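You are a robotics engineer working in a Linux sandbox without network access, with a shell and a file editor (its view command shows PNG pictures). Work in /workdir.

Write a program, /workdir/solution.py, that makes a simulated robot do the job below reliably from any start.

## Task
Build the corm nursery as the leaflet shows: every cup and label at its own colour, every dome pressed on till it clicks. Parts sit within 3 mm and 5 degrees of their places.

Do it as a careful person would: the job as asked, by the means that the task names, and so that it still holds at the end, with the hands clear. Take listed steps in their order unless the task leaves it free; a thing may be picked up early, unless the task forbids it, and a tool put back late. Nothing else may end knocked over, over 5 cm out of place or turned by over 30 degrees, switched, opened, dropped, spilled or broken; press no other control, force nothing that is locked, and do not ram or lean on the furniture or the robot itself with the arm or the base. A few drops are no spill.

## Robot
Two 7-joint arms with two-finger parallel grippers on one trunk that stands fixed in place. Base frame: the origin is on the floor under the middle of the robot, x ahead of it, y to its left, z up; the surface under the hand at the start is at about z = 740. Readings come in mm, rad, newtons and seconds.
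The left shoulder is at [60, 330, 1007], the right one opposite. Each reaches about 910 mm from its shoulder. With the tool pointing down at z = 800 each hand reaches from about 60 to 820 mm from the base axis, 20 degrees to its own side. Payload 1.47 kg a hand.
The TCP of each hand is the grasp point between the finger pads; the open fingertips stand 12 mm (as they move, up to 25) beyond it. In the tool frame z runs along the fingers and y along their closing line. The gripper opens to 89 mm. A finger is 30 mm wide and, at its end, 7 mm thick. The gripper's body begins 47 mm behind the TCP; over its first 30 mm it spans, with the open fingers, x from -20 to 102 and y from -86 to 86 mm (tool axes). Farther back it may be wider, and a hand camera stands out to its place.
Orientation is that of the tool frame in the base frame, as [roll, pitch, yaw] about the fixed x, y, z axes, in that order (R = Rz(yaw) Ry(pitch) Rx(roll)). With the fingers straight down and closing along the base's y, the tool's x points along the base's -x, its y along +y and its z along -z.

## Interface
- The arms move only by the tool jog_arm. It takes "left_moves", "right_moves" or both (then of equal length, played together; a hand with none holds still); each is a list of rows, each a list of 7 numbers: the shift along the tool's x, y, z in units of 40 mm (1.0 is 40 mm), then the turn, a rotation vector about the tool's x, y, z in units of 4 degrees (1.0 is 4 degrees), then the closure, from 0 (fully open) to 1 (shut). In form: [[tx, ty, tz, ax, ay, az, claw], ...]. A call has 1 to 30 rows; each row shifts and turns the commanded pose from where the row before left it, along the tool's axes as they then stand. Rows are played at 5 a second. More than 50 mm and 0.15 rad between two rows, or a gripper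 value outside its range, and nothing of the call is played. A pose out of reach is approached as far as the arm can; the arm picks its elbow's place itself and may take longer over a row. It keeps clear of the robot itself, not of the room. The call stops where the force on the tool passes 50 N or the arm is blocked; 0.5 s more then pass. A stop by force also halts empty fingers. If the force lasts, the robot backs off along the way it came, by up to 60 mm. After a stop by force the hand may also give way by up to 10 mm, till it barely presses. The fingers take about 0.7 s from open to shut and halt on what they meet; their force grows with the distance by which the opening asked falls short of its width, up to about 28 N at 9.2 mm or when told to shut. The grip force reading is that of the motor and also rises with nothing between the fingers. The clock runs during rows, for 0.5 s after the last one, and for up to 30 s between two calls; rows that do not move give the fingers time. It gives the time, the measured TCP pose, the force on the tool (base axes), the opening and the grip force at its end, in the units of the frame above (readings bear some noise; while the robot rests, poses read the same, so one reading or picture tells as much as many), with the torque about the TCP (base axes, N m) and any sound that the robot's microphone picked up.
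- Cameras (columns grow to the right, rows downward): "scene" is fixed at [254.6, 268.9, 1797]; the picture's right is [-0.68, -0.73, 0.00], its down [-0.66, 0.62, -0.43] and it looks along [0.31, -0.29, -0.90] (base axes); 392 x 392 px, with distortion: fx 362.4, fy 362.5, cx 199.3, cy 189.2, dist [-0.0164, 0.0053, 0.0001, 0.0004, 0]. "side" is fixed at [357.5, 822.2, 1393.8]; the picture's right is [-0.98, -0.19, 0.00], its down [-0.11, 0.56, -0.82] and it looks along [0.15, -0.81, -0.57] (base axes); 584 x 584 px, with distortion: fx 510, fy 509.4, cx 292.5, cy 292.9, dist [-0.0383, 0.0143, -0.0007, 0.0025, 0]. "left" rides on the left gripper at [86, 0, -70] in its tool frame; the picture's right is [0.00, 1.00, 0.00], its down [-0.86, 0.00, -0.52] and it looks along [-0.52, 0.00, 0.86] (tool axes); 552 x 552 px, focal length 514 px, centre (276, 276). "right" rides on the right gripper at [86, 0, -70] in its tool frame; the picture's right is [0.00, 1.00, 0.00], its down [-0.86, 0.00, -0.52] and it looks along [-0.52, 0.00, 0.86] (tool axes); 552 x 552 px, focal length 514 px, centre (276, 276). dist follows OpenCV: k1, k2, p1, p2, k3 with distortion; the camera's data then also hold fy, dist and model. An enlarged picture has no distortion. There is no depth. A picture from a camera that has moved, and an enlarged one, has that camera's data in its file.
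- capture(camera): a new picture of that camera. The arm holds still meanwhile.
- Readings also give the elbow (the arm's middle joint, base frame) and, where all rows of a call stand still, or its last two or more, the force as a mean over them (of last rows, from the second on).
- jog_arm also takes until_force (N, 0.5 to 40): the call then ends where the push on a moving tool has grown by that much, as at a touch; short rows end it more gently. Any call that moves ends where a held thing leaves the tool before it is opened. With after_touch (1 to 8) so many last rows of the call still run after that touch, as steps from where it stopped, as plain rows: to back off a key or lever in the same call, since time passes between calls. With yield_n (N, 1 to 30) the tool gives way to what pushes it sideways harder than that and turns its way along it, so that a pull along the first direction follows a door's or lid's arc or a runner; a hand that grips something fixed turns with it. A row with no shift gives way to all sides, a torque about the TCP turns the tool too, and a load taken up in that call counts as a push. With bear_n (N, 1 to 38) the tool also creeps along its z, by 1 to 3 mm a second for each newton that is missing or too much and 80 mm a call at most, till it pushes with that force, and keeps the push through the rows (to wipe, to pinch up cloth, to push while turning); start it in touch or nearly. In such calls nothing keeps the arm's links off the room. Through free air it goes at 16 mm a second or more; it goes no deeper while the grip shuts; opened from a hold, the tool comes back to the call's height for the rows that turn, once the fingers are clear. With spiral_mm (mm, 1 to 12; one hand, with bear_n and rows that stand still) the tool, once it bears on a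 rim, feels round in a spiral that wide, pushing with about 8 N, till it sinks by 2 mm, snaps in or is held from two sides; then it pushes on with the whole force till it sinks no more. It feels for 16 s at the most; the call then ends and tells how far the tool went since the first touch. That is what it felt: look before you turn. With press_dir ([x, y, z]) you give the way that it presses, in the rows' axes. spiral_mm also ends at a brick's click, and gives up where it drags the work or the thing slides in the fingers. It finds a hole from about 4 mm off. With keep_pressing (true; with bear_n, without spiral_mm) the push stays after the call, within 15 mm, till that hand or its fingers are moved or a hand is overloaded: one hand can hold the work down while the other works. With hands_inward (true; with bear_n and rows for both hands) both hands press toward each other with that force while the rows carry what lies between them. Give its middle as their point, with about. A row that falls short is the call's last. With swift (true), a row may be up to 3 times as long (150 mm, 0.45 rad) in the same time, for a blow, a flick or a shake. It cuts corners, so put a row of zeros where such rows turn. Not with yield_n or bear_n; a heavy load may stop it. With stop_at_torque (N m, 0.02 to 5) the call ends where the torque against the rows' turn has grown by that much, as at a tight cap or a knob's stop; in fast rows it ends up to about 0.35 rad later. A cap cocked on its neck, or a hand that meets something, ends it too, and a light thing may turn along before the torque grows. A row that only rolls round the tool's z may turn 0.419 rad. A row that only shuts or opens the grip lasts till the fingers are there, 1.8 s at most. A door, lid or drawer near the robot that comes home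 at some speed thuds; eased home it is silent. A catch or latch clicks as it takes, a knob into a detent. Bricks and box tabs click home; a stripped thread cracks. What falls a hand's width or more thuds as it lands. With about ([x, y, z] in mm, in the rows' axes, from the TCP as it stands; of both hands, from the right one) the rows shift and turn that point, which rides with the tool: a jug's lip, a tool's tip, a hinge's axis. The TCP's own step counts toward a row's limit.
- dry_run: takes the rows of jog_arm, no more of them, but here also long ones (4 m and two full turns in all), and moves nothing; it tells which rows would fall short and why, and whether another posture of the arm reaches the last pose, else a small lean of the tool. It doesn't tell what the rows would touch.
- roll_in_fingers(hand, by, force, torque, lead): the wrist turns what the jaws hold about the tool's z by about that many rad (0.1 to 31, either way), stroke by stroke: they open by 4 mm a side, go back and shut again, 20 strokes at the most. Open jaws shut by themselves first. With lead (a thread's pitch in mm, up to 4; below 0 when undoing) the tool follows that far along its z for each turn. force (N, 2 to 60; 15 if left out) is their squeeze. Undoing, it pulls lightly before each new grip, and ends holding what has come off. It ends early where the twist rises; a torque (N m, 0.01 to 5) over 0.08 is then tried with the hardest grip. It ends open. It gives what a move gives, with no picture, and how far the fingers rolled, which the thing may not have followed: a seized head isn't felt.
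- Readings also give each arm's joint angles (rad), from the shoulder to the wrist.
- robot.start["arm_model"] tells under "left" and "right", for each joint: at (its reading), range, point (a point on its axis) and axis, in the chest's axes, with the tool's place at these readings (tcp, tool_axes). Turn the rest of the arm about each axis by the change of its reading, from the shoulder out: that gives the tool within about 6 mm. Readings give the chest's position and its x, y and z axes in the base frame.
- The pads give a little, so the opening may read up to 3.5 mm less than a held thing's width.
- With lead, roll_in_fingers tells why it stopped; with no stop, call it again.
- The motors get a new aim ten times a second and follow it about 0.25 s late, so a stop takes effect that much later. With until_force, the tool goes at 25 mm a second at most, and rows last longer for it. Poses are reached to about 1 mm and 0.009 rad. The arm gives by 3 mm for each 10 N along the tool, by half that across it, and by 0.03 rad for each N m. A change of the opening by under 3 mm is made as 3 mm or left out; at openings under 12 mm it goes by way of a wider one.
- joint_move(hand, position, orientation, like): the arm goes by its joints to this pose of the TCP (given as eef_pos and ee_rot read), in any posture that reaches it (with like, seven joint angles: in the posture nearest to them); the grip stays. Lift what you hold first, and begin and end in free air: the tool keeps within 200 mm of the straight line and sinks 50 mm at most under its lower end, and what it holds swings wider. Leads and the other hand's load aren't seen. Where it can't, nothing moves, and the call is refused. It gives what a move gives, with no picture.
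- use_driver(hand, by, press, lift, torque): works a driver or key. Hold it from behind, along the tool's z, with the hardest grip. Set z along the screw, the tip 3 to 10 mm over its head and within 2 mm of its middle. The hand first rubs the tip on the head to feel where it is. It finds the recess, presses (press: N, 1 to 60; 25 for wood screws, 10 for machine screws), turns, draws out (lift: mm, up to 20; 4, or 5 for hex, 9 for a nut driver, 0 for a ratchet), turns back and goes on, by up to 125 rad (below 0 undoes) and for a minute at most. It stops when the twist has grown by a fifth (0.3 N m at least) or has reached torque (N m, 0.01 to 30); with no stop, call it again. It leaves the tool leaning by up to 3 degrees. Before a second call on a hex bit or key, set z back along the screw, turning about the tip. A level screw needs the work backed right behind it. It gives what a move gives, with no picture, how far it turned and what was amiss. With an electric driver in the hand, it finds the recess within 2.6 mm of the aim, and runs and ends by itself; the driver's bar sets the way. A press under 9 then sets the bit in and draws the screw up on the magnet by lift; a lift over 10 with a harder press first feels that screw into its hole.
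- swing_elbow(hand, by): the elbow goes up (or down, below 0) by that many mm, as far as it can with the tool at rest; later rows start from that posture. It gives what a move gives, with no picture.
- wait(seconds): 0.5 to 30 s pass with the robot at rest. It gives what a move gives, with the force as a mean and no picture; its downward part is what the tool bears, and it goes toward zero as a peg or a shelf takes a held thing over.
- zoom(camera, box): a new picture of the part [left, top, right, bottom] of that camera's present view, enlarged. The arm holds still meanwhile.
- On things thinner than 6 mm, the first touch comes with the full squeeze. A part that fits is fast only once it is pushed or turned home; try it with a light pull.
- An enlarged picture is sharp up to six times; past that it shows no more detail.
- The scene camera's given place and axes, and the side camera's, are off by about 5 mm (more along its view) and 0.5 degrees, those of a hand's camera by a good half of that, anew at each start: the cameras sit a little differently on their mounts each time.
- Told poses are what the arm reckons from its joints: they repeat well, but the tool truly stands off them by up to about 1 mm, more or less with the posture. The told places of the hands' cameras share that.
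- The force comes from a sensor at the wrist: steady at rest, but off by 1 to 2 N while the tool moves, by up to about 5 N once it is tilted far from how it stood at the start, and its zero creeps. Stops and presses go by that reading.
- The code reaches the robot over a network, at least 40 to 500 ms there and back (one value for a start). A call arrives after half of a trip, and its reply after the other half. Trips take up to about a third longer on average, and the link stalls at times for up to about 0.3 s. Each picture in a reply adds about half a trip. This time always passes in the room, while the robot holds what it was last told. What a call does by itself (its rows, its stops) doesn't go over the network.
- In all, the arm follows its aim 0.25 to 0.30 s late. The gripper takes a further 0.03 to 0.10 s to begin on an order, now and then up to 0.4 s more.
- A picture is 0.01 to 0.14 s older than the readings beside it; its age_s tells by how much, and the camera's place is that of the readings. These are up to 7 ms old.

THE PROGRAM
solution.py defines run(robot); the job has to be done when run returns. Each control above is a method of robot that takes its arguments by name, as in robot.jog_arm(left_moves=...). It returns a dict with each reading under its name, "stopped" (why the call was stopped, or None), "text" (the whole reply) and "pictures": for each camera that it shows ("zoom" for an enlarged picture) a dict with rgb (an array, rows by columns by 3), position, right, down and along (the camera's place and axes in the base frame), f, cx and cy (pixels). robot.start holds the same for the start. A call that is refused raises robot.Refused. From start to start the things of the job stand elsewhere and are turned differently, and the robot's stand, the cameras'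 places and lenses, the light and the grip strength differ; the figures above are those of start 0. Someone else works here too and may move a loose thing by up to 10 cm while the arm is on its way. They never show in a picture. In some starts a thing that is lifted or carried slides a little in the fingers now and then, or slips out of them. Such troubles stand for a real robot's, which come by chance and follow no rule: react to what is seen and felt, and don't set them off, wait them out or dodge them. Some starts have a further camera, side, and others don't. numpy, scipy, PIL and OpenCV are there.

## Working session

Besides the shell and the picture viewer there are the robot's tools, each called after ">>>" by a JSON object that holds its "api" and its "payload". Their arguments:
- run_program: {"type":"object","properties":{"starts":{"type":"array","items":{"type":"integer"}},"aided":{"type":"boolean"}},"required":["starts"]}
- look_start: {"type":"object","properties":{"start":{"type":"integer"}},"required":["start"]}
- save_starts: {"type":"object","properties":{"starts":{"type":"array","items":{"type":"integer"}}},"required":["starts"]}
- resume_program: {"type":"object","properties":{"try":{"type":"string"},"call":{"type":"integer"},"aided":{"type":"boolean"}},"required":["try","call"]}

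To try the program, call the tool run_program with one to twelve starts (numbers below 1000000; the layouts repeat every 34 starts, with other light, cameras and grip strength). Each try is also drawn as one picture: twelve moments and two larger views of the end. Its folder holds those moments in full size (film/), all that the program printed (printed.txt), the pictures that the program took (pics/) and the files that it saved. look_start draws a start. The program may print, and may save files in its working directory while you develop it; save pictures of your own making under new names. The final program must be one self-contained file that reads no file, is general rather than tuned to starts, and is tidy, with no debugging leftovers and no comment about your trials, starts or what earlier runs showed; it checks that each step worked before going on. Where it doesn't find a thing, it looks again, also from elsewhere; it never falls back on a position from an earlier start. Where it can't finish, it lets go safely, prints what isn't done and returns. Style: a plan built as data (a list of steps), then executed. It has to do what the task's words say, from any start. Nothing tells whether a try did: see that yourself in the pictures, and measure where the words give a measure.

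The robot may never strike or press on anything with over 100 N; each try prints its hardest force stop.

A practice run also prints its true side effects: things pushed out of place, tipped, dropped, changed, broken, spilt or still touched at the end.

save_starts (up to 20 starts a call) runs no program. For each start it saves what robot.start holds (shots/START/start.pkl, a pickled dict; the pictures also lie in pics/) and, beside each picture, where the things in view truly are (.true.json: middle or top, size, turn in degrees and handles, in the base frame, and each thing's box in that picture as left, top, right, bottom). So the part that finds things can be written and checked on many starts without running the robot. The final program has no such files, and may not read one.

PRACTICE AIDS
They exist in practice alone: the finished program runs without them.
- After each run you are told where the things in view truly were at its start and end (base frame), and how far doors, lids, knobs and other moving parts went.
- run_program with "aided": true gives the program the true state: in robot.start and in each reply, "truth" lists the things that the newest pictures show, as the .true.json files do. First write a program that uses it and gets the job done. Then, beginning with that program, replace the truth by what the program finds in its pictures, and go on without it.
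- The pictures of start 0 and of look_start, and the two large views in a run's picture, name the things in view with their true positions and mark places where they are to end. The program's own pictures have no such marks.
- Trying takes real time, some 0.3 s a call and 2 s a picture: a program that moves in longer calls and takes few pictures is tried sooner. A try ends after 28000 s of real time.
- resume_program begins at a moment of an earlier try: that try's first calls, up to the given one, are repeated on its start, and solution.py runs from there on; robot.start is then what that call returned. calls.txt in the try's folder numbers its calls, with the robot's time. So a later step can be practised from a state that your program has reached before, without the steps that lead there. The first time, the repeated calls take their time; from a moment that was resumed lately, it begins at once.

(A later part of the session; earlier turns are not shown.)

```bash
cd /workdir && cat dev/probe2.py dev/debug.py; cat dev/after.sh; ls runs | tail -40
```

```text
import numpy as np
class Bang(Exception): pass
class P:
    def __init__(s, robot): s.robot = robot; s.claw = 1.0; s.r = robot.start; s.events = 0
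    def say(s, tag):
        r = s.r; h = [l for l in r['text'].splitlines() if l.startswith('heard')]
        print(tag, r['t'], 'R', r['right_eef_pos'], r['right_force'], r['right_opening'], 'L', r['left_eef_pos'], r['left_force'], h or '', (r.get('stopped') or '')[:30])
    def go(s, tag, rows, say=False, **o):
        r = s.r = s.robot.jog_arm(right_moves=[[x/40, y/40, z/40, 0, 0, 0, s.claw] for x, y, z in rows], **o)
        h = [l for l in r['text'].splitlines() if l.startswith('heard')]
        if h or say: s.say(tag)
        if any('pop' in x or 'thud' in x for x in h): raise Bang
        return r
    def z(s, tag, zs, say=False, **o): return s.go(tag, [(0, 0, z) for z in zs], say, **o)
    def truth(s, what='cup'):
        r = s.robot.capture(camera='scene')
        return [(t['name'][:6], t['centre'], t['tilt'], t['yaw']) for t in r['truth'] if what in t['name']]
def run(robot):
    p = P(robot)
    try: test(p)
    except Bang: pass
    print('end', p.r['t'])


# ================================================================ development aids
import pickle, time, traceback
np.set_printoptions(precision=2, suppress=True, linewidth=200)
LOG, FITS = [], []
_file = open('dbg.txt', 'w')
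def dbg(*a):
    print(*a, file=_file, flush=True)
def P(p): return f'({p.place[0]:.1f} {p.place[1]:.1f} {p.place[2]:.1f} yaw {p.yaw:.1f} lean {p.lean if isinstance(p,Thing) else 180-p.lean:.1f})'
def Q(arm): return '['+' '.join(f'{q:.1f}' for q in arm.reply[arm.side+'_joint angles'])+']'
def look(self):
    r = self.robot.capture(camera=self.side); picture = r['pictures'][self.side]
    v = View(picture, Fingers(self.tool.place, self.tool.axes, opening=self.opening), self.mount_error); v.n = len(LOG)
    h = self.held
    LOG.append(dict(side=self.side, picture={**picture, 'rgb': cv2.imencode('.png', picture['rgb'])[1]}, tool=(self.tool.place, self.tool.axes), opening=self.opening, err=self.mount_error,
                    truth=r.get('truth'), held=h and (h.place, h.axes, h.kind, h.colour), stage=STAGE[-1]))
    if STAGE[-1] != 'scan' or v.n % 4 == 0 or self.wound_up: dbg(f'  look {v.n} {self.side} {P(self.tool)} q{Q(self)}')
    return v
Arm.look = look
STAGE = ['']
_jog = Arm.jog
def jog(self, poses, **o):
    s = _jog(self, poses, **o); r = self.reply
    extra = [l for l in r['text'].split('\n') if l and not l.startswith(('left_', 'right_', 'chest', 't:', 'left joints allow', 'right joints allow', 'truth', 'stops so far'))]
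    extra = ['touch' if 'changed by as much' in e else e[:220] for e in extra]
    if o or extra or len(poses) == 3 and poses[0] is poses[2] or np.linalg.norm(self.tool.place-self.aim.place) > 4:
        dbg(f"    t{r['t']:.0f} {len(poses)}r {' '.join(f'{k[:4]}{v}' for k,v in o.items() if k!='press_dir')} {P(self.tool)} off {(self.tool.place-poses[-1].place).round(1)} F {r[self.side+'_force']} op {self.opening} {extra or ''}{Q(self) if extra and extra!=['touch'] else ''}")
    return s
Arm.jog = jog
_settle = settle
QUIET = [False]
def note(views, thing, f, others, frame=np.eye(3)):
    sw = np.degrees(Rotation.from_matrix(f.axes @ thing.axes.T).as_rotvec()) @ frame
    dbg(f'    fit v{views[0].n}{"+" if len(views)>1 else ""} {thing.kind} {P(f)} d {((f.place-thing.place)@frame).round(1)} r {sw.round(1)} m {f.match:.2f}')
    for view in views: FITS.append((view.n, f.kind, f.place, f.axes, [(o.kind, o.place, o.axes) for o in others], thing.place, thing.axes))
def settle(views, thing, play, others=(), frame=np.eye(3), pivot=None):
    f = _settle(views, thing, play, others, frame, pivot)
    if not QUIET[0]: note(views, thing, f, others, frame)
    return f
_find_pose = find_pose
def find_pose(views, rough, others):
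    was = QUIET[0]; QUIET[0] = True; t0 = time.process_time()
    f = _find_pose(views, rough, others); QUIET[0] = was
    dbg(f'   pose from {rough.place.round()} {time.process_time()-t0:.0f}s'); note(views, rough, f, others)
    return f
STATES = []
def _wrap(name, quiet=False, after=None, say=True):
    old = getattr(Builder, name)
    def new(self, *a, **k):
        was = QUIET[0]; QUIET[0] = quiet; STAGE.append(name)
        if say: dbg(f'{name} {[x.name if isinstance(x, Step) else x for x in a if isinstance(x, (Step, str))] or ""}')
        if name in ('search', 'choose_way'):
            T = lambda t: (t.place, t.axes, t.kind, t.colour, t.match, t.stray)
            STATES.append((name, len(LOG), [x for x in a if not isinstance(x, Step)], [self.plan.index(s) for s in self.done], T(self.base), T(self.stand), [T(t) for t in self.loose], [v.n for v in self.views]))
        try: r = old(self, *a, **k)
        except Trouble as e:
            if not getattr(e, 'told', 0): dbg(f'!! {name}: {e}'); e.told = 1
            raise
        finally: QUIET[0] = was; STAGE.pop()
        if after: after(self, r)
        return r
    setattr(Builder, name, new)
_wrap('scan', True)
_wrap('measure_mounts', True, lambda b, r: dbg([a.mount_error for a in b.arms]))
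_wrap('take_stock', True, lambda b, r: dbg('; '.join(f'{t.kind}{(t.colour or "")[:1]} {t.place[0]:.0f},{t.place[1]:.0f} {t.match:.2f}' for t in (b.base, b.stand, *b.loose))))
_wrap('choose_way', False, lambda b, w: dbg(f'  {w.arm.side} cost {w.cost:.1f} {P(w.part)} pick {P(w.part.carry(w.pick))} {"direct" if w.put else f"DETOUR rel {180-w.pick.lean:.0f} low {w.hold.low} gap {w.hold.gap} aside {w.hold.aside}"}' if w else '  NO WAY'))
_wrap('hints', False, lambda b, r: dbg('   hints', [(*h.place.round().astype(int).tolist(), round(h.match, 2)) for h in r[:3]]), False)
_wrap('holds', False, lambda b, r: r or dbg('    DOES NOT HOLD'), False)
_wrap('steady', False, lambda b, r: dbg('   steadies', [(a.side, P(a.tool), Q(a)) for a in b.arms if a.post]))
for _n in ('pick', 'put', 'set_down', 'inspect', 'search', 'empty_hands', 'drag'): _wrap(_n)
_posture = Arm.take_posture
def take_posture(self, pose):
    q, w = Q(self), self.wound_up; ok = _posture(self, pose)
    if w or not ok or self.wound_up or self.reply['stopped']: dbg(f'posture {self.side} {q} -> {Q(self)} {ok} {self.reply["stopped"]}')
    return ok
Arm.take_posture = take_posture
_run = run
def run(robot):
    try: _run(robot)
    except Exception:
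        dbg(traceback.format_exc()); print(traceback.format_exc()[-250:])
    import resource; dbg('peak MB', resource.getrusage(0).ru_maxrss / 1e3, 'cpu', time.process_time())
    pickle.dump((LOG, FITS), open('log.pkl', 'wb')); pickle.dump(STATES, open('states.pkl', 'wb'))
#!/bin/sh
# run pattern nth lines
f=$(ls -d /workdir/runs/$1*|tail -1)/dbg.txt; n=$(grep -n "$2" $f | sed -n "$3p" | cut -d: -f1)
tail -n +$n $f | grep -v "^    t[0-9]* 3r.*1[01][0-9][0-9]\.[0-9] yaw\|^  look.*\(1[01][0-9]\|9[89]\)[0-9]\.[0-9] yaw\|^empty_hands\|^scan\|^take_stock" | grep -v "${5:-fit v[0-9]*+ \(cup\|deck\)}" | sed 's/ off \[[^]]*\]//; s/ q\[.*//' | cut -c1-170 | head -$4
019_start44
019_start45
019_start49
019_start51
020_start52
020_start53
020_start54
020_start55
021_start52
021_start53
021_start54
021_start55
022_start55
023_start55
024_start55
025_start64
025_start65
025_start66
025_start67
025_start68
025_start69
025_start70
025_start71
026_start64
027_start67
028_start67
029_start67
030_start67
031_start72
031_start77
031_start78
032_start73
032_start74
032_start75
032_start76
032_start79
032_start80
032_start81
032_start82
033_start82
```

```bash
cd /workdir && for r in 76 81 82; do echo == $r; cat runs/032_start$r/printed.txt | head -20; grep -n "pop\|thud" runs/032_start$r/dbg.txt | cut -c1-220; done; for r in 73 74 75 79 80; do echo == $r; grep -n "pop\|thud" runs/032_start$r/dbg.txt | cut -c1-220; done
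```

```text
== 76
deck on the legs: the deck isn't where it was
purple label in its socket: the label doesn't go home
purple cup 1 in its ring: no hand gets both to a cup and to its seat
purple cup 1 in its ring: no hand gets both to a cup and to its seat
purple cup 1 in its ring: a cup wasn't found
purple cup 1 in its ring: no hand gets both to a cup and to its seat
purple cup 1 in its ring: no hand gets both to a cup and to its seat
purple cup 1 in its ring: no hand gets both to a cup and to its seat
purple cup 1 in its ring: no hand gets both to a cup and to its seat
purple cup 1 in its ring: a cup wasn't found
Not done: purple cup 1 in its ring; dome on purple cup 1; purple label in its socket; look over the finished nursery
== 81
purple cup 1 in its ring: the cup isn't where it was
dome on white cup 3: the dome doesn't show in its seat
white cup 1 in its ring: no hand gets both to a cup and to its seat
white cup 1 in its ring: no hand gets both to a cup and to its seat
white cup 1 in its ring: a cup wasn't found
white cup 1 in its ring: no hand gets both to a cup and to its seat
white cup 1 in its ring: no hand gets both to a cup and to its seat
white cup 1 in its ring: no hand gets both to a cup and to its seat
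white cup 1 in its ring: no hand gets both to a cup and to its seat
white cup 1 in its ring: no hand gets both to a cup and to its seat
Not done: white cup 1 in its ring; dome on white cup 1; dome on purple cup 1; dome on purple cup 2; dome on purple cup 3; white label in its socket; purple label in its socket; look over the finished nursery
== 82
white label in its socket: the left arm was stopped: stopped in row 16 (left hand): the held thing left the tool; the commanded pose is now the measured one
white label in its socket: a cup wasn't found
purple cup 2 in its ring: a cup wasn't found
purple cup 2 in its ring: no hand gets both to a cup and to its seat
purple cup 2 in its ring: a cup wasn't found
purple cup 2 in its ring: a cup wasn't found
purple cup 2 in its ring: no hand gets both to a cup and to its seat
purple cup 2 in its ring: no hand gets both to a cup and to its seat
purple cup 2 in its ring: a cup wasn't found
purple cup 2 in its ring: a cup wasn't found
Not done: purple cup 2 in its ring; dome on white cup 1; dome on white cup 3; dome on purple cup 2; white label in its socket; purple label in its socket; look over the finished nursery
326:    t615 3r  (436.8 67.5 862.9 yaw 8.0 lean 0.3) off [ 1.5  1.8 12.7] F [-0.6, 0.2, 0.6] op 33.6 ['heard: pop'][0.6 0.4 0.2 1.9 -0.1 0.9 0.7]
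397:    t717 4r  (467.9 2.1 898.0 yaw 7.0 lean 0.8) off [-0.2  0.   0.1] F [-0.7, -0.4, 0.4] op 33.6 ['heard: pop'][0.4 0.3 0.3 1.9 -0.1 1.0 0.6]
419:    t750 10r bear21 (403.6 -28.7 863.9 yaw 7.3 lean 8.3) off [1.4 1.3 4.6] F [-6.6, -6.0, 22.0] op 16.0 ['heard: snap, pop'][0.4 0.0 0.4 2.4 -0.2 0.6 0.7]
438:    t783 23r  (517.3 194.7 951.3 yaw 41.8 lean 0.1) off [-8.8 89.1  4.5] F [-0.3, -0.3, -0.2] op 0.0 ['heard: thud', 'stopped in row 16 (left hand): the held thing left the tool; the commanded pose is now the measure
== 73
== 74
== 75
== 79
== 80
```

```bash
cd /workdir && grep -n "fit \|bear\|unti\|3r\|^put\|^pick\|steadies\|!!" runs/032_start82/dbg.txt | sed -n '/steadies/,$p' | grep -v "fit v" | cut -c1-200 | head -70
```

```text
281:   steadies [('left', '(591.5 114.8 797.7 yaw -42.0 lean 60.2)', '[-0.0 1.1 0.2 1.0 0.6 1.7 -0.8]')]
284:pick 
285:    t550 3r  (520.3 -619.6 1109.9 yaw -20.3 lean 0.1) off [ 0.1  0.2 -0. ] F [-0.5, 0.0, 0.4] op 88.3 
288:    t556 3r  (709.0 -205.7 854.7 yaw 0.0 lean 0.2) off [ 0.2 -0.7  0.5] F [-0.6, 0.0, 0.5] op 34.6 
289:    t559 10r unti5.0 (708.8 -205.9 809.5 yaw 0.0 lean 0.2) off [-0.1 -0.6  0.3] F [-0.9, 0.0, 0.5] op 34.6 
290:    t561 3r  (708.9 -206.0 809.8 yaw 0.0 lean 0.2) off [ 0.  -0.7  0.6] F [-0.6, -0.2, 1.1] op 16.0 
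291:put 
297:    t568 3r  (497.9 97.2 908.6 yaw 8.0 lean 0.5) off [ 0.1 -0.9 -0.4] F [-0.7, 0.1, 0.4] op 16.0 
298:    t570 7r unti5.0 (498.1 97.6 878.0 yaw 8.0 lean 0.5) off [ 0.3 -0.1  0.2] F [-0.7, 0.0, 0.7] op 16.0 
299:    t571 3r  (497.4 98.3 878.4 yaw 8.0 lean 0.5) off [-0.2 -0.   0.5] F [-0.6, 0.0, 0.3] op 16.0 
300:    t574 11r unti4.0 (498.0 99.3 864.8 yaw 8.0 lean 0.5) off [0.5 1.  7.7] F [-0.5, -0.1, 1.3] op 16.0 ['touch']
301:    t576 10r bear10 (498.1 99.8 864.2 yaw 8.0 lean 0.6) off [ 0.1  0.5 -0.6] F [-2.4, -2.2, 10.1] op 16.0 
302:    t579 10r bear21 (498.8 99.9 863.2 yaw 8.0 lean 0.8) off [0.8 0.6 5.3] F [-6.1, -6.7, 21.8] op 16.0 ['heard: snap'][0.6 0.6 0.2 1.5 -0.1 1.0 0.7]
303:    t581 3r  (499.1 100.2 862.9 yaw 8.0 lean 0.8) off [ 1.1  0.9 13.2] F [-0.5, -0.1, 0.5] op 33.6 
308:pick 
311:    t591 3r  (626.7 -248.3 852.7 yaw 0.1 lean 0.1) off [-0.1 -0.8 -0.7] F [-0.6, 0.0, 0.8] op 33.6 
312:    t594 9r unti5.0 (626.5 -247.4 809.0 yaw 0.1 lean 0.1) off [-0.3  0.4  0.3] F [-0.5, 0.1, 0.8] op 33.6 
313:    t595 3r  (626.5 -247.4 809.1 yaw 0.1 lean 0.1) off [-0.3  0.4  0.4] F [-0.6, -0.1, 1.0] op 16.0 
314:put 
320:    t602 3r  (436.8 65.4 908.3 yaw 8.0 lean 0.6) off [ 0.7 -0.1  0. ] F [-0.8, 0.1, 0.4] op 16.0 
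321:    t604 7r unti5.0 (436.4 65.7 877.6 yaw 8.0 lean 0.6) off [0.  0.2 0.1] F [-0.4, 0.2, 0.6] op 16.0 
322:    t606 3r  (436.4 65.7 877.7 yaw 8.0 lean 0.6) off [0.5 0.3 0.2] F [-0.4, 0.2, 0.7] op 16.0 
323:    t608 11r unti4.0 (435.3 65.7 864.2 yaw 8.0 lean 0.6) off [-0.8  0.2  7.6] F [-0.4, 0.2, 1.4] op 16.0 ['touch']
324:    t611 10r bear10 (435.9 66.2 863.8 yaw 8.0 lean 0.3) off [ 0.6  0.5 -0.4] F [-2.3, -2.1, 10.6] op 16.0 
325:    t614 10r bear21 (436.3 66.7 863.0 yaw 8.0 lean 0.3) off [1.  1.  5.8] F [-6.2, -6.7, 20.7] op 16.0 ['heard: snap'][0.6 0.4 0.2 1.9 -0.1 0.9 0.7]
326:    t615 3r  (436.8 67.5 862.9 yaw 8.0 lean 0.3) off [ 1.5  1.8 12.7] F [-0.6, 0.2, 0.6] op 33.6 ['heard: pop'][0.6 0.4 0.2 1.9 -0.1 0.9 0.7]
331:pick 
334:    t625 3r  (599.5 -145.4 854.1 yaw -0.2 lean 0.0) off [-0.2 -0.8  0.1] F [-0.7, 0.3, 0.8] op 34.6 
335:    t628 9r unti5.0 (600.1 -145.1 809.0 yaw -0.2 lean 0.1) off [ 0.5 -0.2 -0. ] F [-0.7, 0.0, 0.7] op 34.6 
336:    t629 3r  (600.2 -145.1 809.5 yaw -0.2 lean 0.0) off [ 0.6 -0.2  0.5] F [-0.4, 0.1, 1.0] op 15.7 
337:put 
343:    t636 3r  (372.9 33.3 908.1 yaw 8.1 lean 0.1) off [ 0.3 -0.  -0.3] F [-0.6, 0.2, 0.6] op 15.7 
344:    t638 7r unti5.0 (373.0 33.8 877.6 yaw 8.1 lean 0.1) off [0.3 0.5 0.1] F [-0.7, 0.2, 0.7] op 15.7 
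345:    t639 3r  (372.3 32.9 877.7 yaw 8.1 lean 0.6) off [-0.1 -0.1  0. ] F [-0.6, 0.0, 0.5] op 15.7 
346:    t642 11r unti4.0 (372.6 33.5 864.5 yaw 8.1 lean 0.6) off [0.2 0.5 7.8] F [-0.6, -0.2, 1.1] op 15.7 ['touch']
347:    t644 10r bear10 (373.6 34.5 864.0 yaw 8.1 lean 0.5) off [ 1.   1.  -0.5] F [-2.6, -2.9, 11.5] op 15.7 
348:    t647 10r bear21 (373.4 35.0 862.7 yaw 8.0 lean 0.5) off [0.8 1.5 5.8] F [-5.0, -5.8, 21.1] op 15.7 ['heard: snap'][0.6 0.2 0.3 2.2 -0.1 0.8 0.8]
349:    t649 3r  (373.4 35.1 862.8 yaw 8.0 lean 0.5) off [ 0.8  1.6 13.2] F [-0.6, -0.1, 0.8] op 33.6 
350:    t652 3r  (373.4 33.6 897.9 yaw 8.0 lean 0.4) off [0.8 0.1 0.1] F [-0.7, -0.2, 0.8] op 33.6 
355:pick 
358:    t660 3r  (498.7 -152.5 854.0 yaw 0.0 lean 0.2) off [-0.6 -0.1  0.2] F [-0.8, -0.3, 0.7] op 33.9 
359:    t662 9r unti5.0 (498.6 -152.7 809.0 yaw 0.0 lean 0.2) off [-0.4 -0.3 -0.1] F [-0.5, -0.4, 1.1] op 33.9 
360:    t664 3r  (498.6 -152.6 809.0 yaw 0.0 lean 0.2) off [-0.4 -0.2 -0.1] F [-0.7, 0.1, 2.0] op 15.7 
361:put 
367:    t670 3r  (529.8 33.6 918.1 yaw 7.2 lean 0.1) off [-0.2 -0.4 -0.8] F [-0.9, -0.3, 0.4] op 15.7 
368:    t672 9r unti5.0 (529.5 33.7 876.8 yaw 7.2 lean 0.1) off [-0.4 -0.1 -0.6] F [-0.8, -0.3, 0.8] op 15.7 
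369:    t673 3r  (530.2 34.0 877.9 yaw 7.2 lean 0.2) off [-0.1 -0.1  0.2] F [-0.7, -0.4, 0.6] op 15.7 
370:    t676 11r unti4.0 (530.1 34.0 863.7 yaw 7.2 lean 0.2) off [-0.2 -0.1  6.9] F [-0.8, -0.3, 1.5] op 15.7 ['touch']
371:    t679 10r bear10 (530.5 34.5 863.3 yaw 7.2 lean 0.2) off [ 0.4  0.5 -0.4] F [-4.0, -2.8, 10.0] op 15.7 
372:    t681 10r bear21 (530.7 34.8 862.7 yaw 7.2 lean 0.3) off [0.6 0.8 5.6] F [-8.1, -5.0, 20.5] op 15.7 ['heard: snap'][0.5 0.5 0.2 1.6 -0.1 1.0 0.6]
373:    t683 3r  (530.8 34.8 862.7 yaw 7.2 lean 0.3) off [ 0.7  0.8 12.7] F [-0.7, -0.2, 0.6] op 33.6 
378:pick 
381:    t692 3r  (412.1 -164.1 853.6 yaw 0.1 lean 0.1) off [-0.4  0.4 -0.6] F [-0.7, -0.4, 0.7] op 33.6 
382:    t695 10r unti5.0 (411.8 -164.4 808.7 yaw 0.1 lean 0.1) off [-0.5 -0.1 -0. ] F [-0.8, -0.1, 0.7] op 33.6 
383:    t697 3r  (411.7 -164.4 808.8 yaw 0.0 lean 0.1) off [-0.6 -0.1  0.1] F [-0.9, -0.3, 0.9] op 16.0 
384:put 
390:    t702 3r  (468.2 1.8 918.4 yaw 7.0 lean 0.6) off [ 0.1  0.  -0.5] F [-0.7, -0.3, 0.3] op 16.0 
391:    t705 9r unti5.0 (468.0 1.3 876.8 yaw 7.0 lean 0.6) off [-0.2 -0.5 -0.2] F [-0.8, -0.3, 0.4] op 16.0 
392:    t706 3r  (468.1 1.5 877.2 yaw 7.0 lean 0.6) off [-0.1 -0.6 -0. ] F [-0.7, -0.3, 0.6] op 16.0 
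393:    t709 11r unti4.0 (468.1 2.1 863.9 yaw 7.0 lean 0.6) off [-0.1  0.3  7.7] F [-0.8, -0.4, 1.1] op 16.0 ['touch']
394:    t711 10r bear10 (468.5 2.4 863.6 yaw 7.0 lean 0.4) off [ 0.4  0.3 -0.3] F [-3.2, -1.2, 9.0] op 16.0 
395:    t714 10r bear21 (468.9 2.9 862.8 yaw 7.0 lean 0.3) off [0.8 0.8 4.8] F [-7.1, -5.8, 20.4] op 16.0 ['heard: snap'][0.4 0.3 0.3 2.0 -0.1 0.9 0.6]
396:    t716 3r  (469.5 3.5 862.9 yaw 7.0 lean 0.3) off [ 1.4  1.4 12.7] F [-0.6, -0.3, 0.4] op 33.6 
402:pick 
405:    t726 3r  (797.4 -324.3 854.8 yaw -0.4 lean 7.8) off [ 0.  -0.8 -0.6] F [-0.6, -0.3, 0.2] op 34.6 
406:    t729 9r unti5.0 (796.6 -323.9 810.3 yaw -0.3 lean 7.7) off [-0.8 -0.1 -0.3] F [-0.4, -0.4, 0.4] op 34.6 
407:    t730 3r  (796.6 -323.9 810.5 yaw -0.3 lean 7.8) off [-0.8 -0.1 -0.1] F [-0.4, -0.5, 0.5] op 16.0 
408:put 
414:    t738 3r  (401.9 -30.6 920.1 yaw 7.2 lean 7.6) off [-0.1 -0.3 -0.2] F [-0.8, -0.2, 0.2] op 16.0 
415:    t741 9r unti5.0 (401.8 -30.1 877.8 yaw 7.3 lean 7.6) off [-0.1  0.3 -0.9] F [-0.4, -0.4, 0.5] op 16.0 
```

```bash
cd /workdir && for r in 73 75 80; do echo == $r; cat runs/032_start$r/printed.txt | head; grep -n "bear21\|steadies" runs/032_start$r/dbg.txt | cut -c1-150; done; grep -n "bear_n" runs/032_start75/calls.txt | tail -22 | cut -c1-200
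```

```text
== 73
The nursery is built.
283:   steadies [('left', '(592.9 82.2 800.8 yaw -17.4 lean 59.9)', '[-0.3 0.9 0.5 1.6 0.7 1.1 -0.7]')]
304:    t569 10r bear21 (556.9 -6.5 862.6 yaw 3.0 lean 0.3) off [0.9 1.5 4.3] F [-7.2, -4.0, 20.8] op 16.0 ['heard: snap'][0.4 0.5 0.2 1.6 -0.1 1.0 0.
327:    t603 10r bear21 (561.0 -76.4 863.3 yaw 2.8 lean 0.1) off [1.2 1.  5.2] F [-7.2, -3.6, 21.5] op 15.7 ['heard: snap'][0.3 0.4 0.2 1.8 -0.1 0.9 0
350:    t634 10r bear21 (565.2 -146.7 862.7 yaw 2.8 lean 0.1) off [1.9 0.7 5.8] F [-6.7, -2.3, 20.5] op 15.7 ['heard: snap'][0.2 0.3 0.2 1.9 -0.1 0.9 
373:    t665 10r bear21 (629.4 -2.6 862.7 yaw -37.2 lean 0.4) off [1.6 1.  4.9] F [-6.7, -3.9, 20.6] op 15.7 ['heard: snap'][0.5 0.7 0.1 1.3 -0.1 1.1 
397:    t701 10r bear21 (633.7 -73.0 862.7 yaw 2.9 lean 0.3) off [2.3 1.  4.8] F [-7.1, -3.2, 21.6] op 15.7 ['heard: snap'][0.3 0.6 0.1 1.5 -0.1 1.0 0
421:    t734 10r bear21 (635.1 -143.3 863.8 yaw 2.4 lean 8.8) off [1.6 0.9 4.6] F [-5.8, -2.5, 20.3] op 15.7 ['heard: snap'][0.2 0.5 0.1 1.8 -0.1 0.8 
431:   steadies [('left', '(592.9 82.2 800.8 yaw -17.4 lean 59.9)', '[-0.3 0.9 0.5 1.6 0.7 1.1 -0.7]'), ('right', '(608.0 -194.5 800.5 yaw 22.7 lean 6
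== 75
The nursery is built.
282:   steadies [('left', '(608.3 144.3 797.5 yaw -19.1 lean 60.3)', '[-0.4 1.0 0.5 1.5 0.6 1.2 -0.6]')]
303:    t553 10r bear21 (567.8 51.8 862.8 yaw 1.2 lean 0.6) off [1.1 0.8 5.4] F [-7.3, -5.6, 21.6] op 16.1 ['heard: snap'][0.5 0.7 0.2 1.4 -0.1 1.1 0.
327:    t587 10r bear21 (568.9 -18.1 863.1 yaw 1.0 lean 0.4) off [1.1 0.6 4.7] F [-7.3, -4.5, 21.6] op 16.1 ['heard: snap'][0.4 0.5 0.1 1.6 -0.1 1.0 0
350:    t618 10r bear21 (570.6 -88.1 862.5 yaw 1.3 lean 0.1) off [1.2 0.8 4.8] F [-7.3, -4.3, 21.2] op 15.5 ['heard: snap'][0.3 0.4 0.1 1.8 -0.1 0.9 0
373:    t652 10r bear21 (636.4 53.4 865.5 yaw 0.7 lean 8.8) off [1.9 1.3 5. ] F [-6.6, -5.3, 20.8] op 16.1 ['heard: snap'][0.5 0.8 0.2 1.2 -0.3 1.0 0.
398:    t686 10r bear21 (641.3 -16.7 862.6 yaw 0.8 lean 0.5) off [1.8 1.  5.5] F [-6.8, -4.6, 21.6] op 16.1 ['heard: snap'][0.4 0.8 0.2 1.2 -0.1 1.1 0
422:    t720 10r bear21 (639.2 -86.4 865.6 yaw -8.8 lean 14.7) off [1.7 1.1 5.4] F [-7.4, -3.8, 20.5] op 16.1 ['heard: snap'][0.4 0.5 0.1 1.7 -0.3 0.7
433:   steadies [('left', '(608.3 144.3 797.5 yaw -19.1 lean 60.3)', '[-0.4 1.0 0.5 1.5 0.6 1.2 -0.6]'), ('right', '(615.9 -131.6 801.4 yaw 41.5 lean 
== 80
leg 2 on its peg: the leg doesn't show in its seat
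The nursery is built.
307:   steadies [('left', '(559.5 120.7 801.6 yaw -19.5 lean 60.1)', '[-0.3 0.8 0.4 1.7 0.8 1.2 -0.8]')]
328:    t687 10r bear21 (522.4 31.4 863.1 yaw 10.6 lean 0.9) off [1.2 0.6 5.6] F [-7.1, -5.9, 21.2] op 16.0 ['heard: snap'][0.5 0.5 0.2 1.7 -0.1 1.0 0
351:    t722 10r bear21 (522.4 -39.3 862.1 yaw 0.5 lean 0.2) off [1.2 0.3 5.1] F [-7.8, -5.1, 20.8] op 16.0 ['heard: snap'][0.4 0.4 0.2 1.9 -0.1 0.9 0
374:    t757 10r bear21 (523.6 -108.5 862.9 yaw 0.3 lean 0.8) off [1.3 0.5 5.3] F [-8.7, -4.3, 21.8] op 16.0 ['heard: snap'][0.3 0.3 0.1 2.0 -0.0 0.8 
397:    t792 10r bear21 (594.6 32.2 862.9 yaw 30.5 lean 0.6) off [2.1 1.4 5.7] F [-6.5, -4.5, 20.4] op 16.0 ['heard: snap'][0.4 0.7 0.2 1.3 -0.2 1.1 0
421:    t828 10r bear21 (594.7 -38.6 862.7 yaw 0.6 lean 0.7) off [1.4 0.6 5. ] F [-7.8, -4.3, 20.8] op 16.0 ['heard: snap'][0.4 0.6 0.2 1.6 -0.1 1.0 0
445:    t864 10r bear21 (595.6 -108.4 863.1 yaw 0.1 lean 0.3) off [1.6 0.8 5.2] F [-8.3, -3.5, 20.9] op 16.0 ['heard: snap'][0.3 0.5 0.1 1.7 -0.1 1.0 
454:   steadies [('left', '(559.5 120.7 801.6 yaw -19.5 lean 60.1)', '[-0.3 0.8 0.4 1.7 0.8 1.2 -0.8]'), ('right', '(569.6 -156.5 799.7 yaw 40.4 lean 
```

```bash
cd /workdir && for r in 76 81; do echo == $r; grep -n "bear21\|steadies\|!!\|DOES NOT\|fit v[0-9]* dome\|label" runs/032_start$r/dbg.txt | sed -n '/steadies/,$p' | grep -v "^[0-9]*:base" | cut -c1-160 | head -44; done
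```

```text
== 76
323:   steadies [('left', '(558.0 141.2 800.3 yaw -19.9 lean 60.1)', '[-0.4 0.8 0.5 1.7 0.7 1.2 -0.8]')]
329:    fit v70 dome (582.0 -299.2 740.0 yaw -0.0 lean 0.0) d [-0.   0.2  0. ] r [-0.  0. -0.] m 0.68
335:    fit v71 dome (494.3 49.7 839.2 yaw 9.8 lean 0.6) d [ 0.1 -0.8  0.1] r [ 0.7  0.2 -0. ] m 0.68
336:    fit v71 dome (493.2 49.3 835.3 yaw 9.8 lean 2.5) d [ 0.2 -0.5  0.1] r [ 0.6 -0.3 -0. ] m 0.49
344:    t699 10r bear21 (517.2 50.9 863.1 yaw 10.2 lean 0.5) off [1.6 1.6 5.4] F [-6.4, -4.8, 21.5] op 16.1 ['heard: snap'][0.5 0.5 0.2 1.6 -0.1 1.0 0.6]
347:    fit v72 dome (515.1 49.0 794.3 yaw -90.2 lean 0.3) d [-0.1  0.1  0.3] r [-0.1  0.3  0. ] m 0.71
352:    fit v73 dome (737.8 -195.1 740.0 yaw -0.0 lean 0.0) d [-0.   0.1  0. ] r [-0.  0. -0.] m 0.69
358:    fit v74 dome (493.1 -19.7 838.5 yaw 19.8 lean 0.1) d [0.4 0.  0.3] r [-0.   0.3 -0. ] m 0.70
359:    fit v74 dome (492.6 -19.6 836.4 yaw 19.8 lean 1.7) d [ 0.5 -0.  -0.5] r [ 0.  -0.7 -0. ] m 0.70
367:    t734 10r bear21 (517.9 -18.8 863.5 yaw -0.3 lean 0.5) off [1.5 1.1 6.3] F [-7.0, -5.1, 20.6] op 15.6 ['heard: snap'][0.4 0.4 0.2 1.8 -0.1 0.9 0.7]
370:    fit v75 dome (513.9 -21.1 794.2 yaw -90.3 lean 0.2) d [0.3 0.1 0.2] r [-0.1  0.1 -0. ] m 0.73
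375:    fit v76 dome (646.3 -209.3 740.0 yaw 0.0 lean 0.0) d [-0.1  0.2  0. ] r [0. 0. 0.] m 0.68
381:    fit v77 dome (492.8 -90.2 838.2 yaw -0.0 lean 0.1) d [-0.1  0.   0.3] r [-0.   0.1  0. ] m 0.67
382:    fit v77 dome (491.9 -90.1 835.1 yaw -0.0 lean 2.1) d [ 0.3 -0.  -0.5] r [ 0.  -0.9 -0. ] m 0.60
390:    t767 10r bear21 (515.3 -89.9 862.9 yaw -0.1 lean 0.6) off [2.  0.9 5. ] F [-6.9, -4.2, 21.3] op 16.1 ['heard: snap'][0.3 0.3 0.2 2.0 -0.1 0.8 0.5]
393:    fit v78 dome (514.5 -90.5 794.2 yaw -90.3 lean 0.3) d [-0.   0.   0.2] r [-0.2  0.3 -0. ] m 0.76
398:    fit v79 dome (500.9 -246.2 740.0 yaw -0.0 lean 0.0) d [0.2 0.2 0. ] r [ 0.  0. -0.] m 0.70
404:    fit v80 dome (566.7 37.4 864.1 yaw 30.0 lean 0.3) d [ 0.3 -0.2  0.1] r [0.2 0.2 0. ] m 0.57
405:    fit v80 dome (567.3 38.0 866.2 yaw 30.0 lean 1.2) d [ 0.4 -0.4  0. ] r [ 0.2  0.6 -0. ] m 0.57
413:    t801 10r bear21 (588.9 50.3 863.5 yaw 30.0 lean 0.9) off [1.9 1.3 5.3] F [-6.8, -5.4, 20.8] op 16.1 ['heard: snap'][0.5 0.7 0.2 1.3 -0.2 1.1 0.2]
417:    fit v81 dome (585.7 49.3 795.1 yaw -90.3 lean 0.3) d [0.5 0.5 1.1] r [ 0.3  0.1 -0. ] m 0.76
422:    fit v82 dome (417.7 -197.7 740.0 yaw 0.0 lean 0.0) d [ 0.1 -0.1  0. ] r [-0.  0.  0.] m 0.65
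428:    fit v83 dome (564.3 -21.1 863.7 yaw 0.0 lean 0.4) d [0.1 0.  0.3] r [0.  0.3 0. ] m 0.74
429:    fit v83 dome (563.9 -21.0 862.5 yaw -0.0 lean 1.4) d [ 0.6 -0.1 -0.5] r [ 0.1 -0.1 -0. ] m 0.73
437:    t836 10r bear21 (587.5 -20.9 862.1 yaw -0.1 lean 0.4) off [1.4 1.2 4.7] F [-5.9, -4.3, 21.2] op 15.6 ['heard: snap'][0.4 0.6 0.2 1.6 -0.1 1.0 0.6]
440:    fit v84 dome (587.6 -21.3 794.1 yaw -90.3 lean 0.1) d [ 0.  -0.1  0.1] r [-0.1 -0.  -0. ] m 0.85
445:    fit v85 dome (355.9 -110.7 740.0 yaw -0.0 lean 0.0) d [-0.   0.2  0. ] r [ 0. -0. -0.] m 0.78
451:    fit v86 dome (563.7 -91.5 863.0 yaw -10.1 lean 0.4) d [ 0.  -0.3  0. ] r [0.3 0.2 0. ] m 0.74
452:    fit v86 dome (563.9 -91.5 863.8 yaw -10.1 lean 0.6) d [ 0.4 -0.3  0.2] r [ 0.1  0.9 -0. ] m 0.74
460:    t870 10r bear21 (589.3 -90.6 862.4 yaw -0.1 lean 0.7) off [1.8 1.7 4.9] F [-7.3, -3.0, 21.7] op 15.6 ['heard: snap'][0.3 0.5 0.2 1.7 -0.1 0.9 0.5]
463:    fit v87 dome (588.5 -91.0 794.1 yaw -90.1 lean 0.1) d [0.3 0.2 0.1] r [ 0.1  0.  -0. ] m 0.76
464:choose_way ['white label in its socket']
469:   steadies [('left', '(558.0 141.2 800.3 yaw -19.9 lean 60.1)', '[-0.4 0.8 0.5 1.7 0.7 1.2 -0.8]'), ('right', '(557.6 -140.7 800.2 yaw 19.8 lean 60.0)', '[
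470:choose_way ['white label in its socket']
474:    fit v88 label (428.0 394.4 748.0 yaw 126.8 lean 0.0) d [-0.1  0.3 -0. ] r [ 0.  -0.   0.4] m 0.85
480:    fit v89 label (524.6 122.7 815.3 yaw 89.7 lean 0.2) d [ 0.2 -0.2 -0.4] r [-0.1  0.1 -0. ] m 0.97
481:    fit v89 label (524.6 122.7 815.3 yaw 89.7 lean 0.2) d [ 0.2 -0.2 -0.4] r [-0.1  0.1 -0. ] m 0.97
490:    fit v90 label (524.2 104.1 780.9 yaw -89.6 lean 0.3) d [ 0.1  0.2 -0.1] r [ 0.3 -0.  -0. ] m 0.96
491:choose_way ['purple label in its socket']
495:    fit v91 label (475.3 430.1 748.0 yaw 126.8 lean 0.0) d [-0.1  0.1 -0. ] r [ 0.  -0.   0.2] m 0.98
501:    fit v92 label (579.5 126.8 816.6 yaw 90.4 lean 0.7) d [-0.4 -0.2  0.1] r [-0.  -0.4 -0. ] m 0.98
502:    fit v92 label (579.5 126.8 816.6 yaw 90.4 lean 0.7) d [-0.4 -0.2  0.1] r [-0.  -0.4 -0. ] m 0.98
511:    fit v93 label (579.2 126.2 817.6 yaw 90.5 lean 0.5) d [0. 0. 0.] r [ 0. -0. -0.] m 0.98
512:    fit v93 label (579.2 124.2 820.6 yaw 90.5 lean 3.3) d [-0.5  0.  -0.1] r [ 0.  -0.2 -0. ] m 0.88
== 81
313:   steadies [('left', '(550.8 30.1 798.1 yaw -22.5 lean 60.2)', '[-0.3 0.9 0.6 1.7 0.7 1.0 -0.7]')]
320:    fit v66 dome (702.6 -345.4 740.0 yaw -0.0 lean 0.0) d [-0.1  0.2 -0. ] r [-0. -0. -0.] m 0.85
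327:    fit v67 dome (483.3 -61.1 837.9 yaw 7.4 lean 0.6) d [-0.3  0.3  0.6] r [-0.3  0.4  0. ] m 0.71
328:    fit v67 dome (483.3 -61.1 838.1 yaw 7.4 lean 0.5) d [-0.3  0.3  1.4] r [-0.3  0.2  0. ] m 0.68
336:    t660 10r bear21 (506.4 -59.2 862.4 yaw 7.8 lean 0.1) off [1.5 0.8 5.4] F [-7.8, -4.6, 22.0] op 16.0 ['heard: snap'][0.4 0.3 0.2 2.0 -0.1 0.9 0.5]
339:    fit v68 dome (503.6 -60.7 794.2 yaw -92.7 lean 0.2) d [ 0.  -0.2  0.2] r [-0.1  0.2  0. ] m 0.71
344:    fit v69 dome (495.5 -468.1 740.0 yaw 0.0 lean 0.0) d [ 0.2 -0.1  0. ] r [-0.  0.  0.] m 0.68
350:    fit v70 dome (479.0 -129.5 838.8 yaw -2.9 lean 0.2) d [-0.2  0.4  0.1] r [-0.3  0.2 -0. ] m 0.62
351:    fit v70 dome (478.6 -129.4 837.0 yaw -2.9 lean 1.6) d [ 1.3  0.4 -1.1] r [-0.3  0.4  0. ] m 0.61
359:    t694 10r bear21 (504.2 -130.1 862.5 yaw -2.8 lean 0.2) off [1.8 0.  5.4] F [-7.1, -2.6, 20.6] op 16.0 ['heard: snap'][0.2 0.2 0.2 2.1 -0.1 0.8 0.5]
362:    fit v71 dome (501.4 -130.6 793.9 yaw -92.7 lean 0.2) d [-0.   0.1 -0.1] r [-0.2 -0.   0. ] m 0.73
367:    fit v72 dome (612.4 -315.4 740.0 yaw 0.0 lean 0.0) d [0.  0.3 0. ] r [-0.  0.  0.] m 0.74
373:    fit v73 dome (475.4 -200.9 838.7 yaw -2.7 lean 1.0) d [ 0.1  0.8 -0.1] r [-0.7  0.3  0. ] m 0.62
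374:    fit v73 dome (474.2 -200.5 835.0 yaw -2.7 lean 2.5) d [ 0.6  0.5 -0.4] r [-0.4 -0.2  0. ] m 0.45
382:    t726 10r bear21 (500.5 -200.2 862.2 yaw -2.6 lean 0.8) off [1.1 0.  6.1] F [-8.2, -2.4, 20.8] op 15.7 ['heard: snap'][0.1 0.1 0.1 2.2 -0.0 0.8 0.3]
385:    fit v74 dome (500.3 -199.6 793.8 yaw -92.7 lean 1.0) d [ 0.5 -0.3 -0.2] r [ 0.5 -0.9  0. ] m 0.25
386:    DOES NOT HOLD
412:    DOES NOT HOLD
419:    DOES NOT HOLD
424:    DOES NOT HOLD
430:    DOES NOT HOLD
556:!! search: a cup wasn't found
```

```bash
cd /workdir && head -3 runs/032_start75/calls.txt | cut -c1-200; awk '{ if ($0 ~ /7[0-3][0-9]\.[0-9]/) print }' runs/032_start75/calls.txt | cut -c1-160 | head -30; awk '{ if ($0 ~ /5[3-5][0-9]\.[0-9]/) print }' runs/032_start75/calls.txt | cut -c1-160 | head -30
```

```text
1 1.2 s jog_arm
2 4.8 s joint_move
3 6.0 s jog_arm
367 700.5 s jog_arm
368 702.1 s jog_arm
369 706.3 s jog_arm
370 706.4 s capture
371 708.0 s jog_arm
372 711.0 s jog_arm
373 712.2 s jog_arm
374 714.7 s jog_arm
375 717.3 s jog_arm
376 719.9 s jog_arm
377 722.5 s jog_arm
378 724.0 s jog_arm
379 725.2 s jog_arm
380 727.0 s jog_arm
381 727.1 s capture
382 732.7 s jog_arm
383 735.3 s jog_arm
384 737.9 s jog_arm
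385 739.6 s jog_arm
279 532.5 s jog_arm
280 534.1 s jog_arm
281 539.8 s jog_arm
282 539.8 s capture
283 541.5 s jog_arm
284 543.5 s jog_arm
285 544.8 s jog_arm
286 547.4 s jog_arm
287 550.0 s jog_arm
288 552.6 s jog_arm
289 554.4 s jog_arm
290 555.8 s jog_arm
291 557.0 s jog_arm
292 558.9 s jog_arm
293 559.0 s capture
```

```bash
cd /workdir && cat > dev/probe3.py <<'EOF'
import numpy as np
from scipy.spatial.transform import Rotation
class Bang(Exception): pass
class P:
    def __init__(s, robot, side='right'):
        s.robot = robot; s.claw = 1.0; s.r = robot.start; s.events = 0; s.side = side; s.tag = ''; s.last = None
    @property
    def F(s): return np.array(s.r[s.side + '_force'])
    @property
    def X(s): return np.array(s.r[s.side + '_eef_pos'])
    @property
    def R(s): return Rotation.from_euler('xyz', s.r[s.side + '_ee_rot']).as_matrix()
    def say(s, tag):
        r = s.r; h = [l for l in r['text'].splitlines() if l.startswith('heard')]
        print(tag, r['t'], 'R', r['right_eef_pos'], r['right_force'], r['right_torque'], r['right_opening'], 'L', r['left_force'], h or '', (r.get('stopped') or '')[:30])
    def go(s, tag, rows, say=False, **o):
        R = s.R
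        if 'bear_n' in o: o['press_dir'] = (np.array([0, 0, -1.0]) @ R).tolist()
        r = s.r = s.robot.jog_arm(**{s.side + '_moves': [[*(np.array(d, float) @ R / 40).tolist(), 0, 0, 0, s.claw] for d in rows]}, **o)
        h = [l for l in r['text'].splitlines() if l.startswith('heard')]
        if h or say: s.say(s.tag + ' ' + tag)
        if any('pop' in x or 'thud' in x for x in h): s.events += 1
        return r
    def z(s, tag, zs, say=False, **o): return s.go(tag, [(0, 0, z) for z in zs], say, **o)
    def check(s):
        r = s.robot.capture(camera='scene')
        now = {t['name']: np.array(t['centre'], float) for t in r['truth']}
        if s.last:
            moved = {k: (v - s.last[k]).round(1).tolist() for k, v in now.items() if k in s.last and np.linalg.norm(v - s.last[k]) > 1.5}
            if moved: print(s.tag, 'MOVED', moved); s.events += 1
        s.last = now
def run(robot):
    p = P(robot)
    try: test(p)
    except Bang: pass
    print('end', p.r['t'], 'events', p.events)
EOF
cat dev/probe3.py > solution.py; cat >> solution.py <<'EOF'
def test(p):
    p.say('start')
    p.z('still', [0]*3, True); p.z('still', [0]*3, True)
    p.check()
    for n in range(50):
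        p.tag = f'A{n}'
        v = n < 2
        p.claw = 1 - 34/89; p.z('open', [0]*3, v)
        p.z('up', [1, 0, 0, -1, 0, 0], v)
        p.claw = 1.0; p.z('close', [0]*3, v)
        p.z('b10', [0]*6, v, bear_n=10)
        p.z('b21', [0]*8, v or n % 10 == 0, bear_n=21)
        if n % 5 == 4: p.check()
        if p.events >= 3: break
    print(p.tag)
EOF
```

```text
(no output)
```

>>> {"api": "resume_program", "payload": {"try": "032_start75", "call": 376, "aided": true}}

```text
start 75: the program ran to its end; ended at 818 s after 55 calls; force stops 1, the hardest at 50 N; side effects: cn cup white2 on the floor; cn dome4 on the floor; cn dome2 is still touched; cn deck is still touched; picture: runs/034_start75/film.png
truly, at the start (base frame, mm): nursery base middle [602.0, 3.0, 750.0], turned -89.0 degrees; deck leg middle [813.0, -294.0, 760.0], turned 173.0 degrees; deck leg middle [601.0, -308.0, 760.0], turned -33.0 degrees; deck leg middle [344.0, -168.0, 760.0], turned 158.0 degrees; deck leg middle [745.0, -214.0, 760.0], turned 98.0 degrees; cup deck middle [772.0, 0.0, 754.0], turned -90.0 degrees; white corm cup middle [456.0, 108.0, 776.0], turned 78.0 degrees; white corm cup middle [501.0, 198.0, 776.0], turned 65.0 degrees; white corm cup middle [756.0, 204.0, 776.0], turned -29.0 degrees; white name label middle [596.0, 417.0, 787.0], turned -83.0 degrees; purple corm cup middle [529.0, 338.0, 776.0], turned -59.0 degrees; purple corm cup middle [667.0, 199.0, 776.0], turned -127.0 degrees; purple corm cup middle [704.0, 324.0, 776.0], turned -84.0 degrees; purple name label middle [656.0, 424.0, 787.0], turned -83.0 degrees; clear dome middle [445.0, -157.0, 767.0], turned -19.0 degrees; clear dome middle [578.0, -218.0, 767.0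], turned -54.0 degrees
truly, at the end (base frame, mm): nursery base middle [604.0, 2.0, 750.0], turned -88.0 degrees; deck leg middle [663.0, -117.0, 766.0], turned 174.0 degrees; deck leg middle [654.0, 125.0, 766.0], turned 18.0 degrees; deck leg middle [546.0, 121.0, 766.0], turned -162.0 degrees; deck leg middle [555.0, -121.0, 766.0], turned 87.0 degrees; cup deck middle [605.0, 2.0, 791.0], turned -88.0 degrees; white corm cup middle [570.0, -18.0, 789.0], turned 128.0 degrees; white corm cup middle [574.0, -89.0, 789.0], turned 103.0 degrees; white corm cup middle [384.0, -242.0, 25.0], turned 32.0 degrees; white name label middle [596.0, 417.0, 787.0], turned -83.0 degrees; purple corm cup middle [646.0, -86.0, 789.0], turned -54.0 degrees; purple corm cup middle [642.0, -16.0, 789.0], turned -167.0 degrees; purple corm cup middle [640.0, 54.0, 789.0], turned -32.0 degrees; purple name label middle [656.0, 424.0, 787.0], turned -83.0 degrees; clear dome middle [642.0, -16.0, 822.0], turned -19.0 degrees; clear dome middle [574.0, -89.0, 822.0], turned -66.0 degrees
start 719.9 R [639.1, -86.5, 865.5] [-7.4, -3.8, 20.5] [-0.08, 0.0, -0.01] 16.1 L [1.1, 0.3, 4.7] ['heard: snap'] 
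 still 721.1 R [639.2, -86.4, 865.5] [-7.3, -3.7, 20.6] [-0.08, 0.01, -0.01] 16.1 L [1.2, 0.3, 4.6]  
 still 722.3 R [639.2, -86.4, 865.5] [-7.3, -3.6, 20.4] [-0.08, -0.01, -0.01] 16.1 L [1.0, 0.4, 4.9]  
A0 open 724.3 R [639.5, -86.4, 864.6] [-0.1, -0.1, 0.1] [0.05, -0.04, 0.02] 33.5 L [0.6, 0.9, 4.2]  
A0 up 726.1 R [639.6, -86.7, 859.1] [-1.9, -1.6, 12.2] [-0.01, 0.17, 0.03] 34.7 L [0.7, -0.2, 3.5]  
A0 close 727.0 R [640.3, -86.4, 864.9] [0.6, 0.0, 2.2] [0.06, 0.09, 0.02] 15.5 L [1.0, -0.1, 0.4]  stopped in row 1 (right hand):
A0 b10 728.8 R [640.8, -86.0, 864.5] [-3.5, -1.8, 10.6] [0.15, 0.09, 0.03] 15.5 L [0.3, 0.4, 0.2] ['heard: thud, thud'] 
A0 b21 731.0 R [641.3, -85.8, 864.4] [-7.2, -3.0, 19.9] [0.01, 0.23, 0.03] 15.5 L [0.5, 0.6, 0.4]  
A1 open 733.5 R [640.6, -86.3, 864.8] [0.1, -0.3, -0.1] [0.07, -0.02, 0.04] 33.5 L [0.2, 0.4, 0.6]  
A1 up 735.2 R [641.2, -85.8, 859.2] [-3.8, -1.9, 11.8] [-0.12, 0.16, 0.0] 34.7 L [0.7, 0.2, 0.1]  
A1 close 736.7 R [642.0, -85.6, 864.9] [-7.8, -3.8, 20.0] [-0.1, 0.27, 0.03] 15.5 L [0.5, 0.6, 0.8]  
A1 b10 738.5 R [641.4, -85.9, 864.8] [-2.9, -0.9, 10.1] [0.02, -0.01, 0.03] 15.5 L [-0.1, 0.7, 0.8]  
A1 b21 740.7 R [641.9, -85.6, 864.7] [-7.7, -3.3, 21.1] [-0.1, 0.23, 0.04] 15.5 L [1.0, 0.7, 0.5]  
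A4 MOVED {'deck leg': [2.0, 0.0, 0.0], 'cup deck': [2.0, 0.0, 0.0], 'white corm cup': [-183.0, -293.0, -764.0], 'clear dome': [2.0, 1.0, 1.0]}
A9 MOVED {'deck leg': [2.0, -1.0, 0.0], 'clear dome': [2.0, -1.0, 0.0]}
A9
end 817.9 events 3
```

```bash
cd /workdir && cat dev/probe3.py > solution.py; cat >> solution.py <<'EOF'
def test(p):
    p.check()
    for n in range(60):
        p.tag = f'A{n}'
        v = n < 1
        z0 = p.X[2]; x0 = p.X.copy()
        p.claw = 1 - 34/89; p.z('open', [0]*3, v)
        p.z('up', [24, 0, -11, 0, 0], v)
        d = x0 - p.X; d[2] += 0.5
        p.go('centre', [d, (0, 0, 0)], v)
        p.claw = 1.0; p.z('close', [0]*3, v)
        p.z('b10', [0]*5, v, bear_n=10)
        p.z('b21', [0]*8, v or n % 10 == 0, bear_n=21)
        if n % 4 == 3: p.check()
        if p.events >= 12: break
    print(p.tag)
EOF
sed -i 's/> 1.5}/> 4.0}/' solution.py dev/probe3.py
```

```text
(no output)
```

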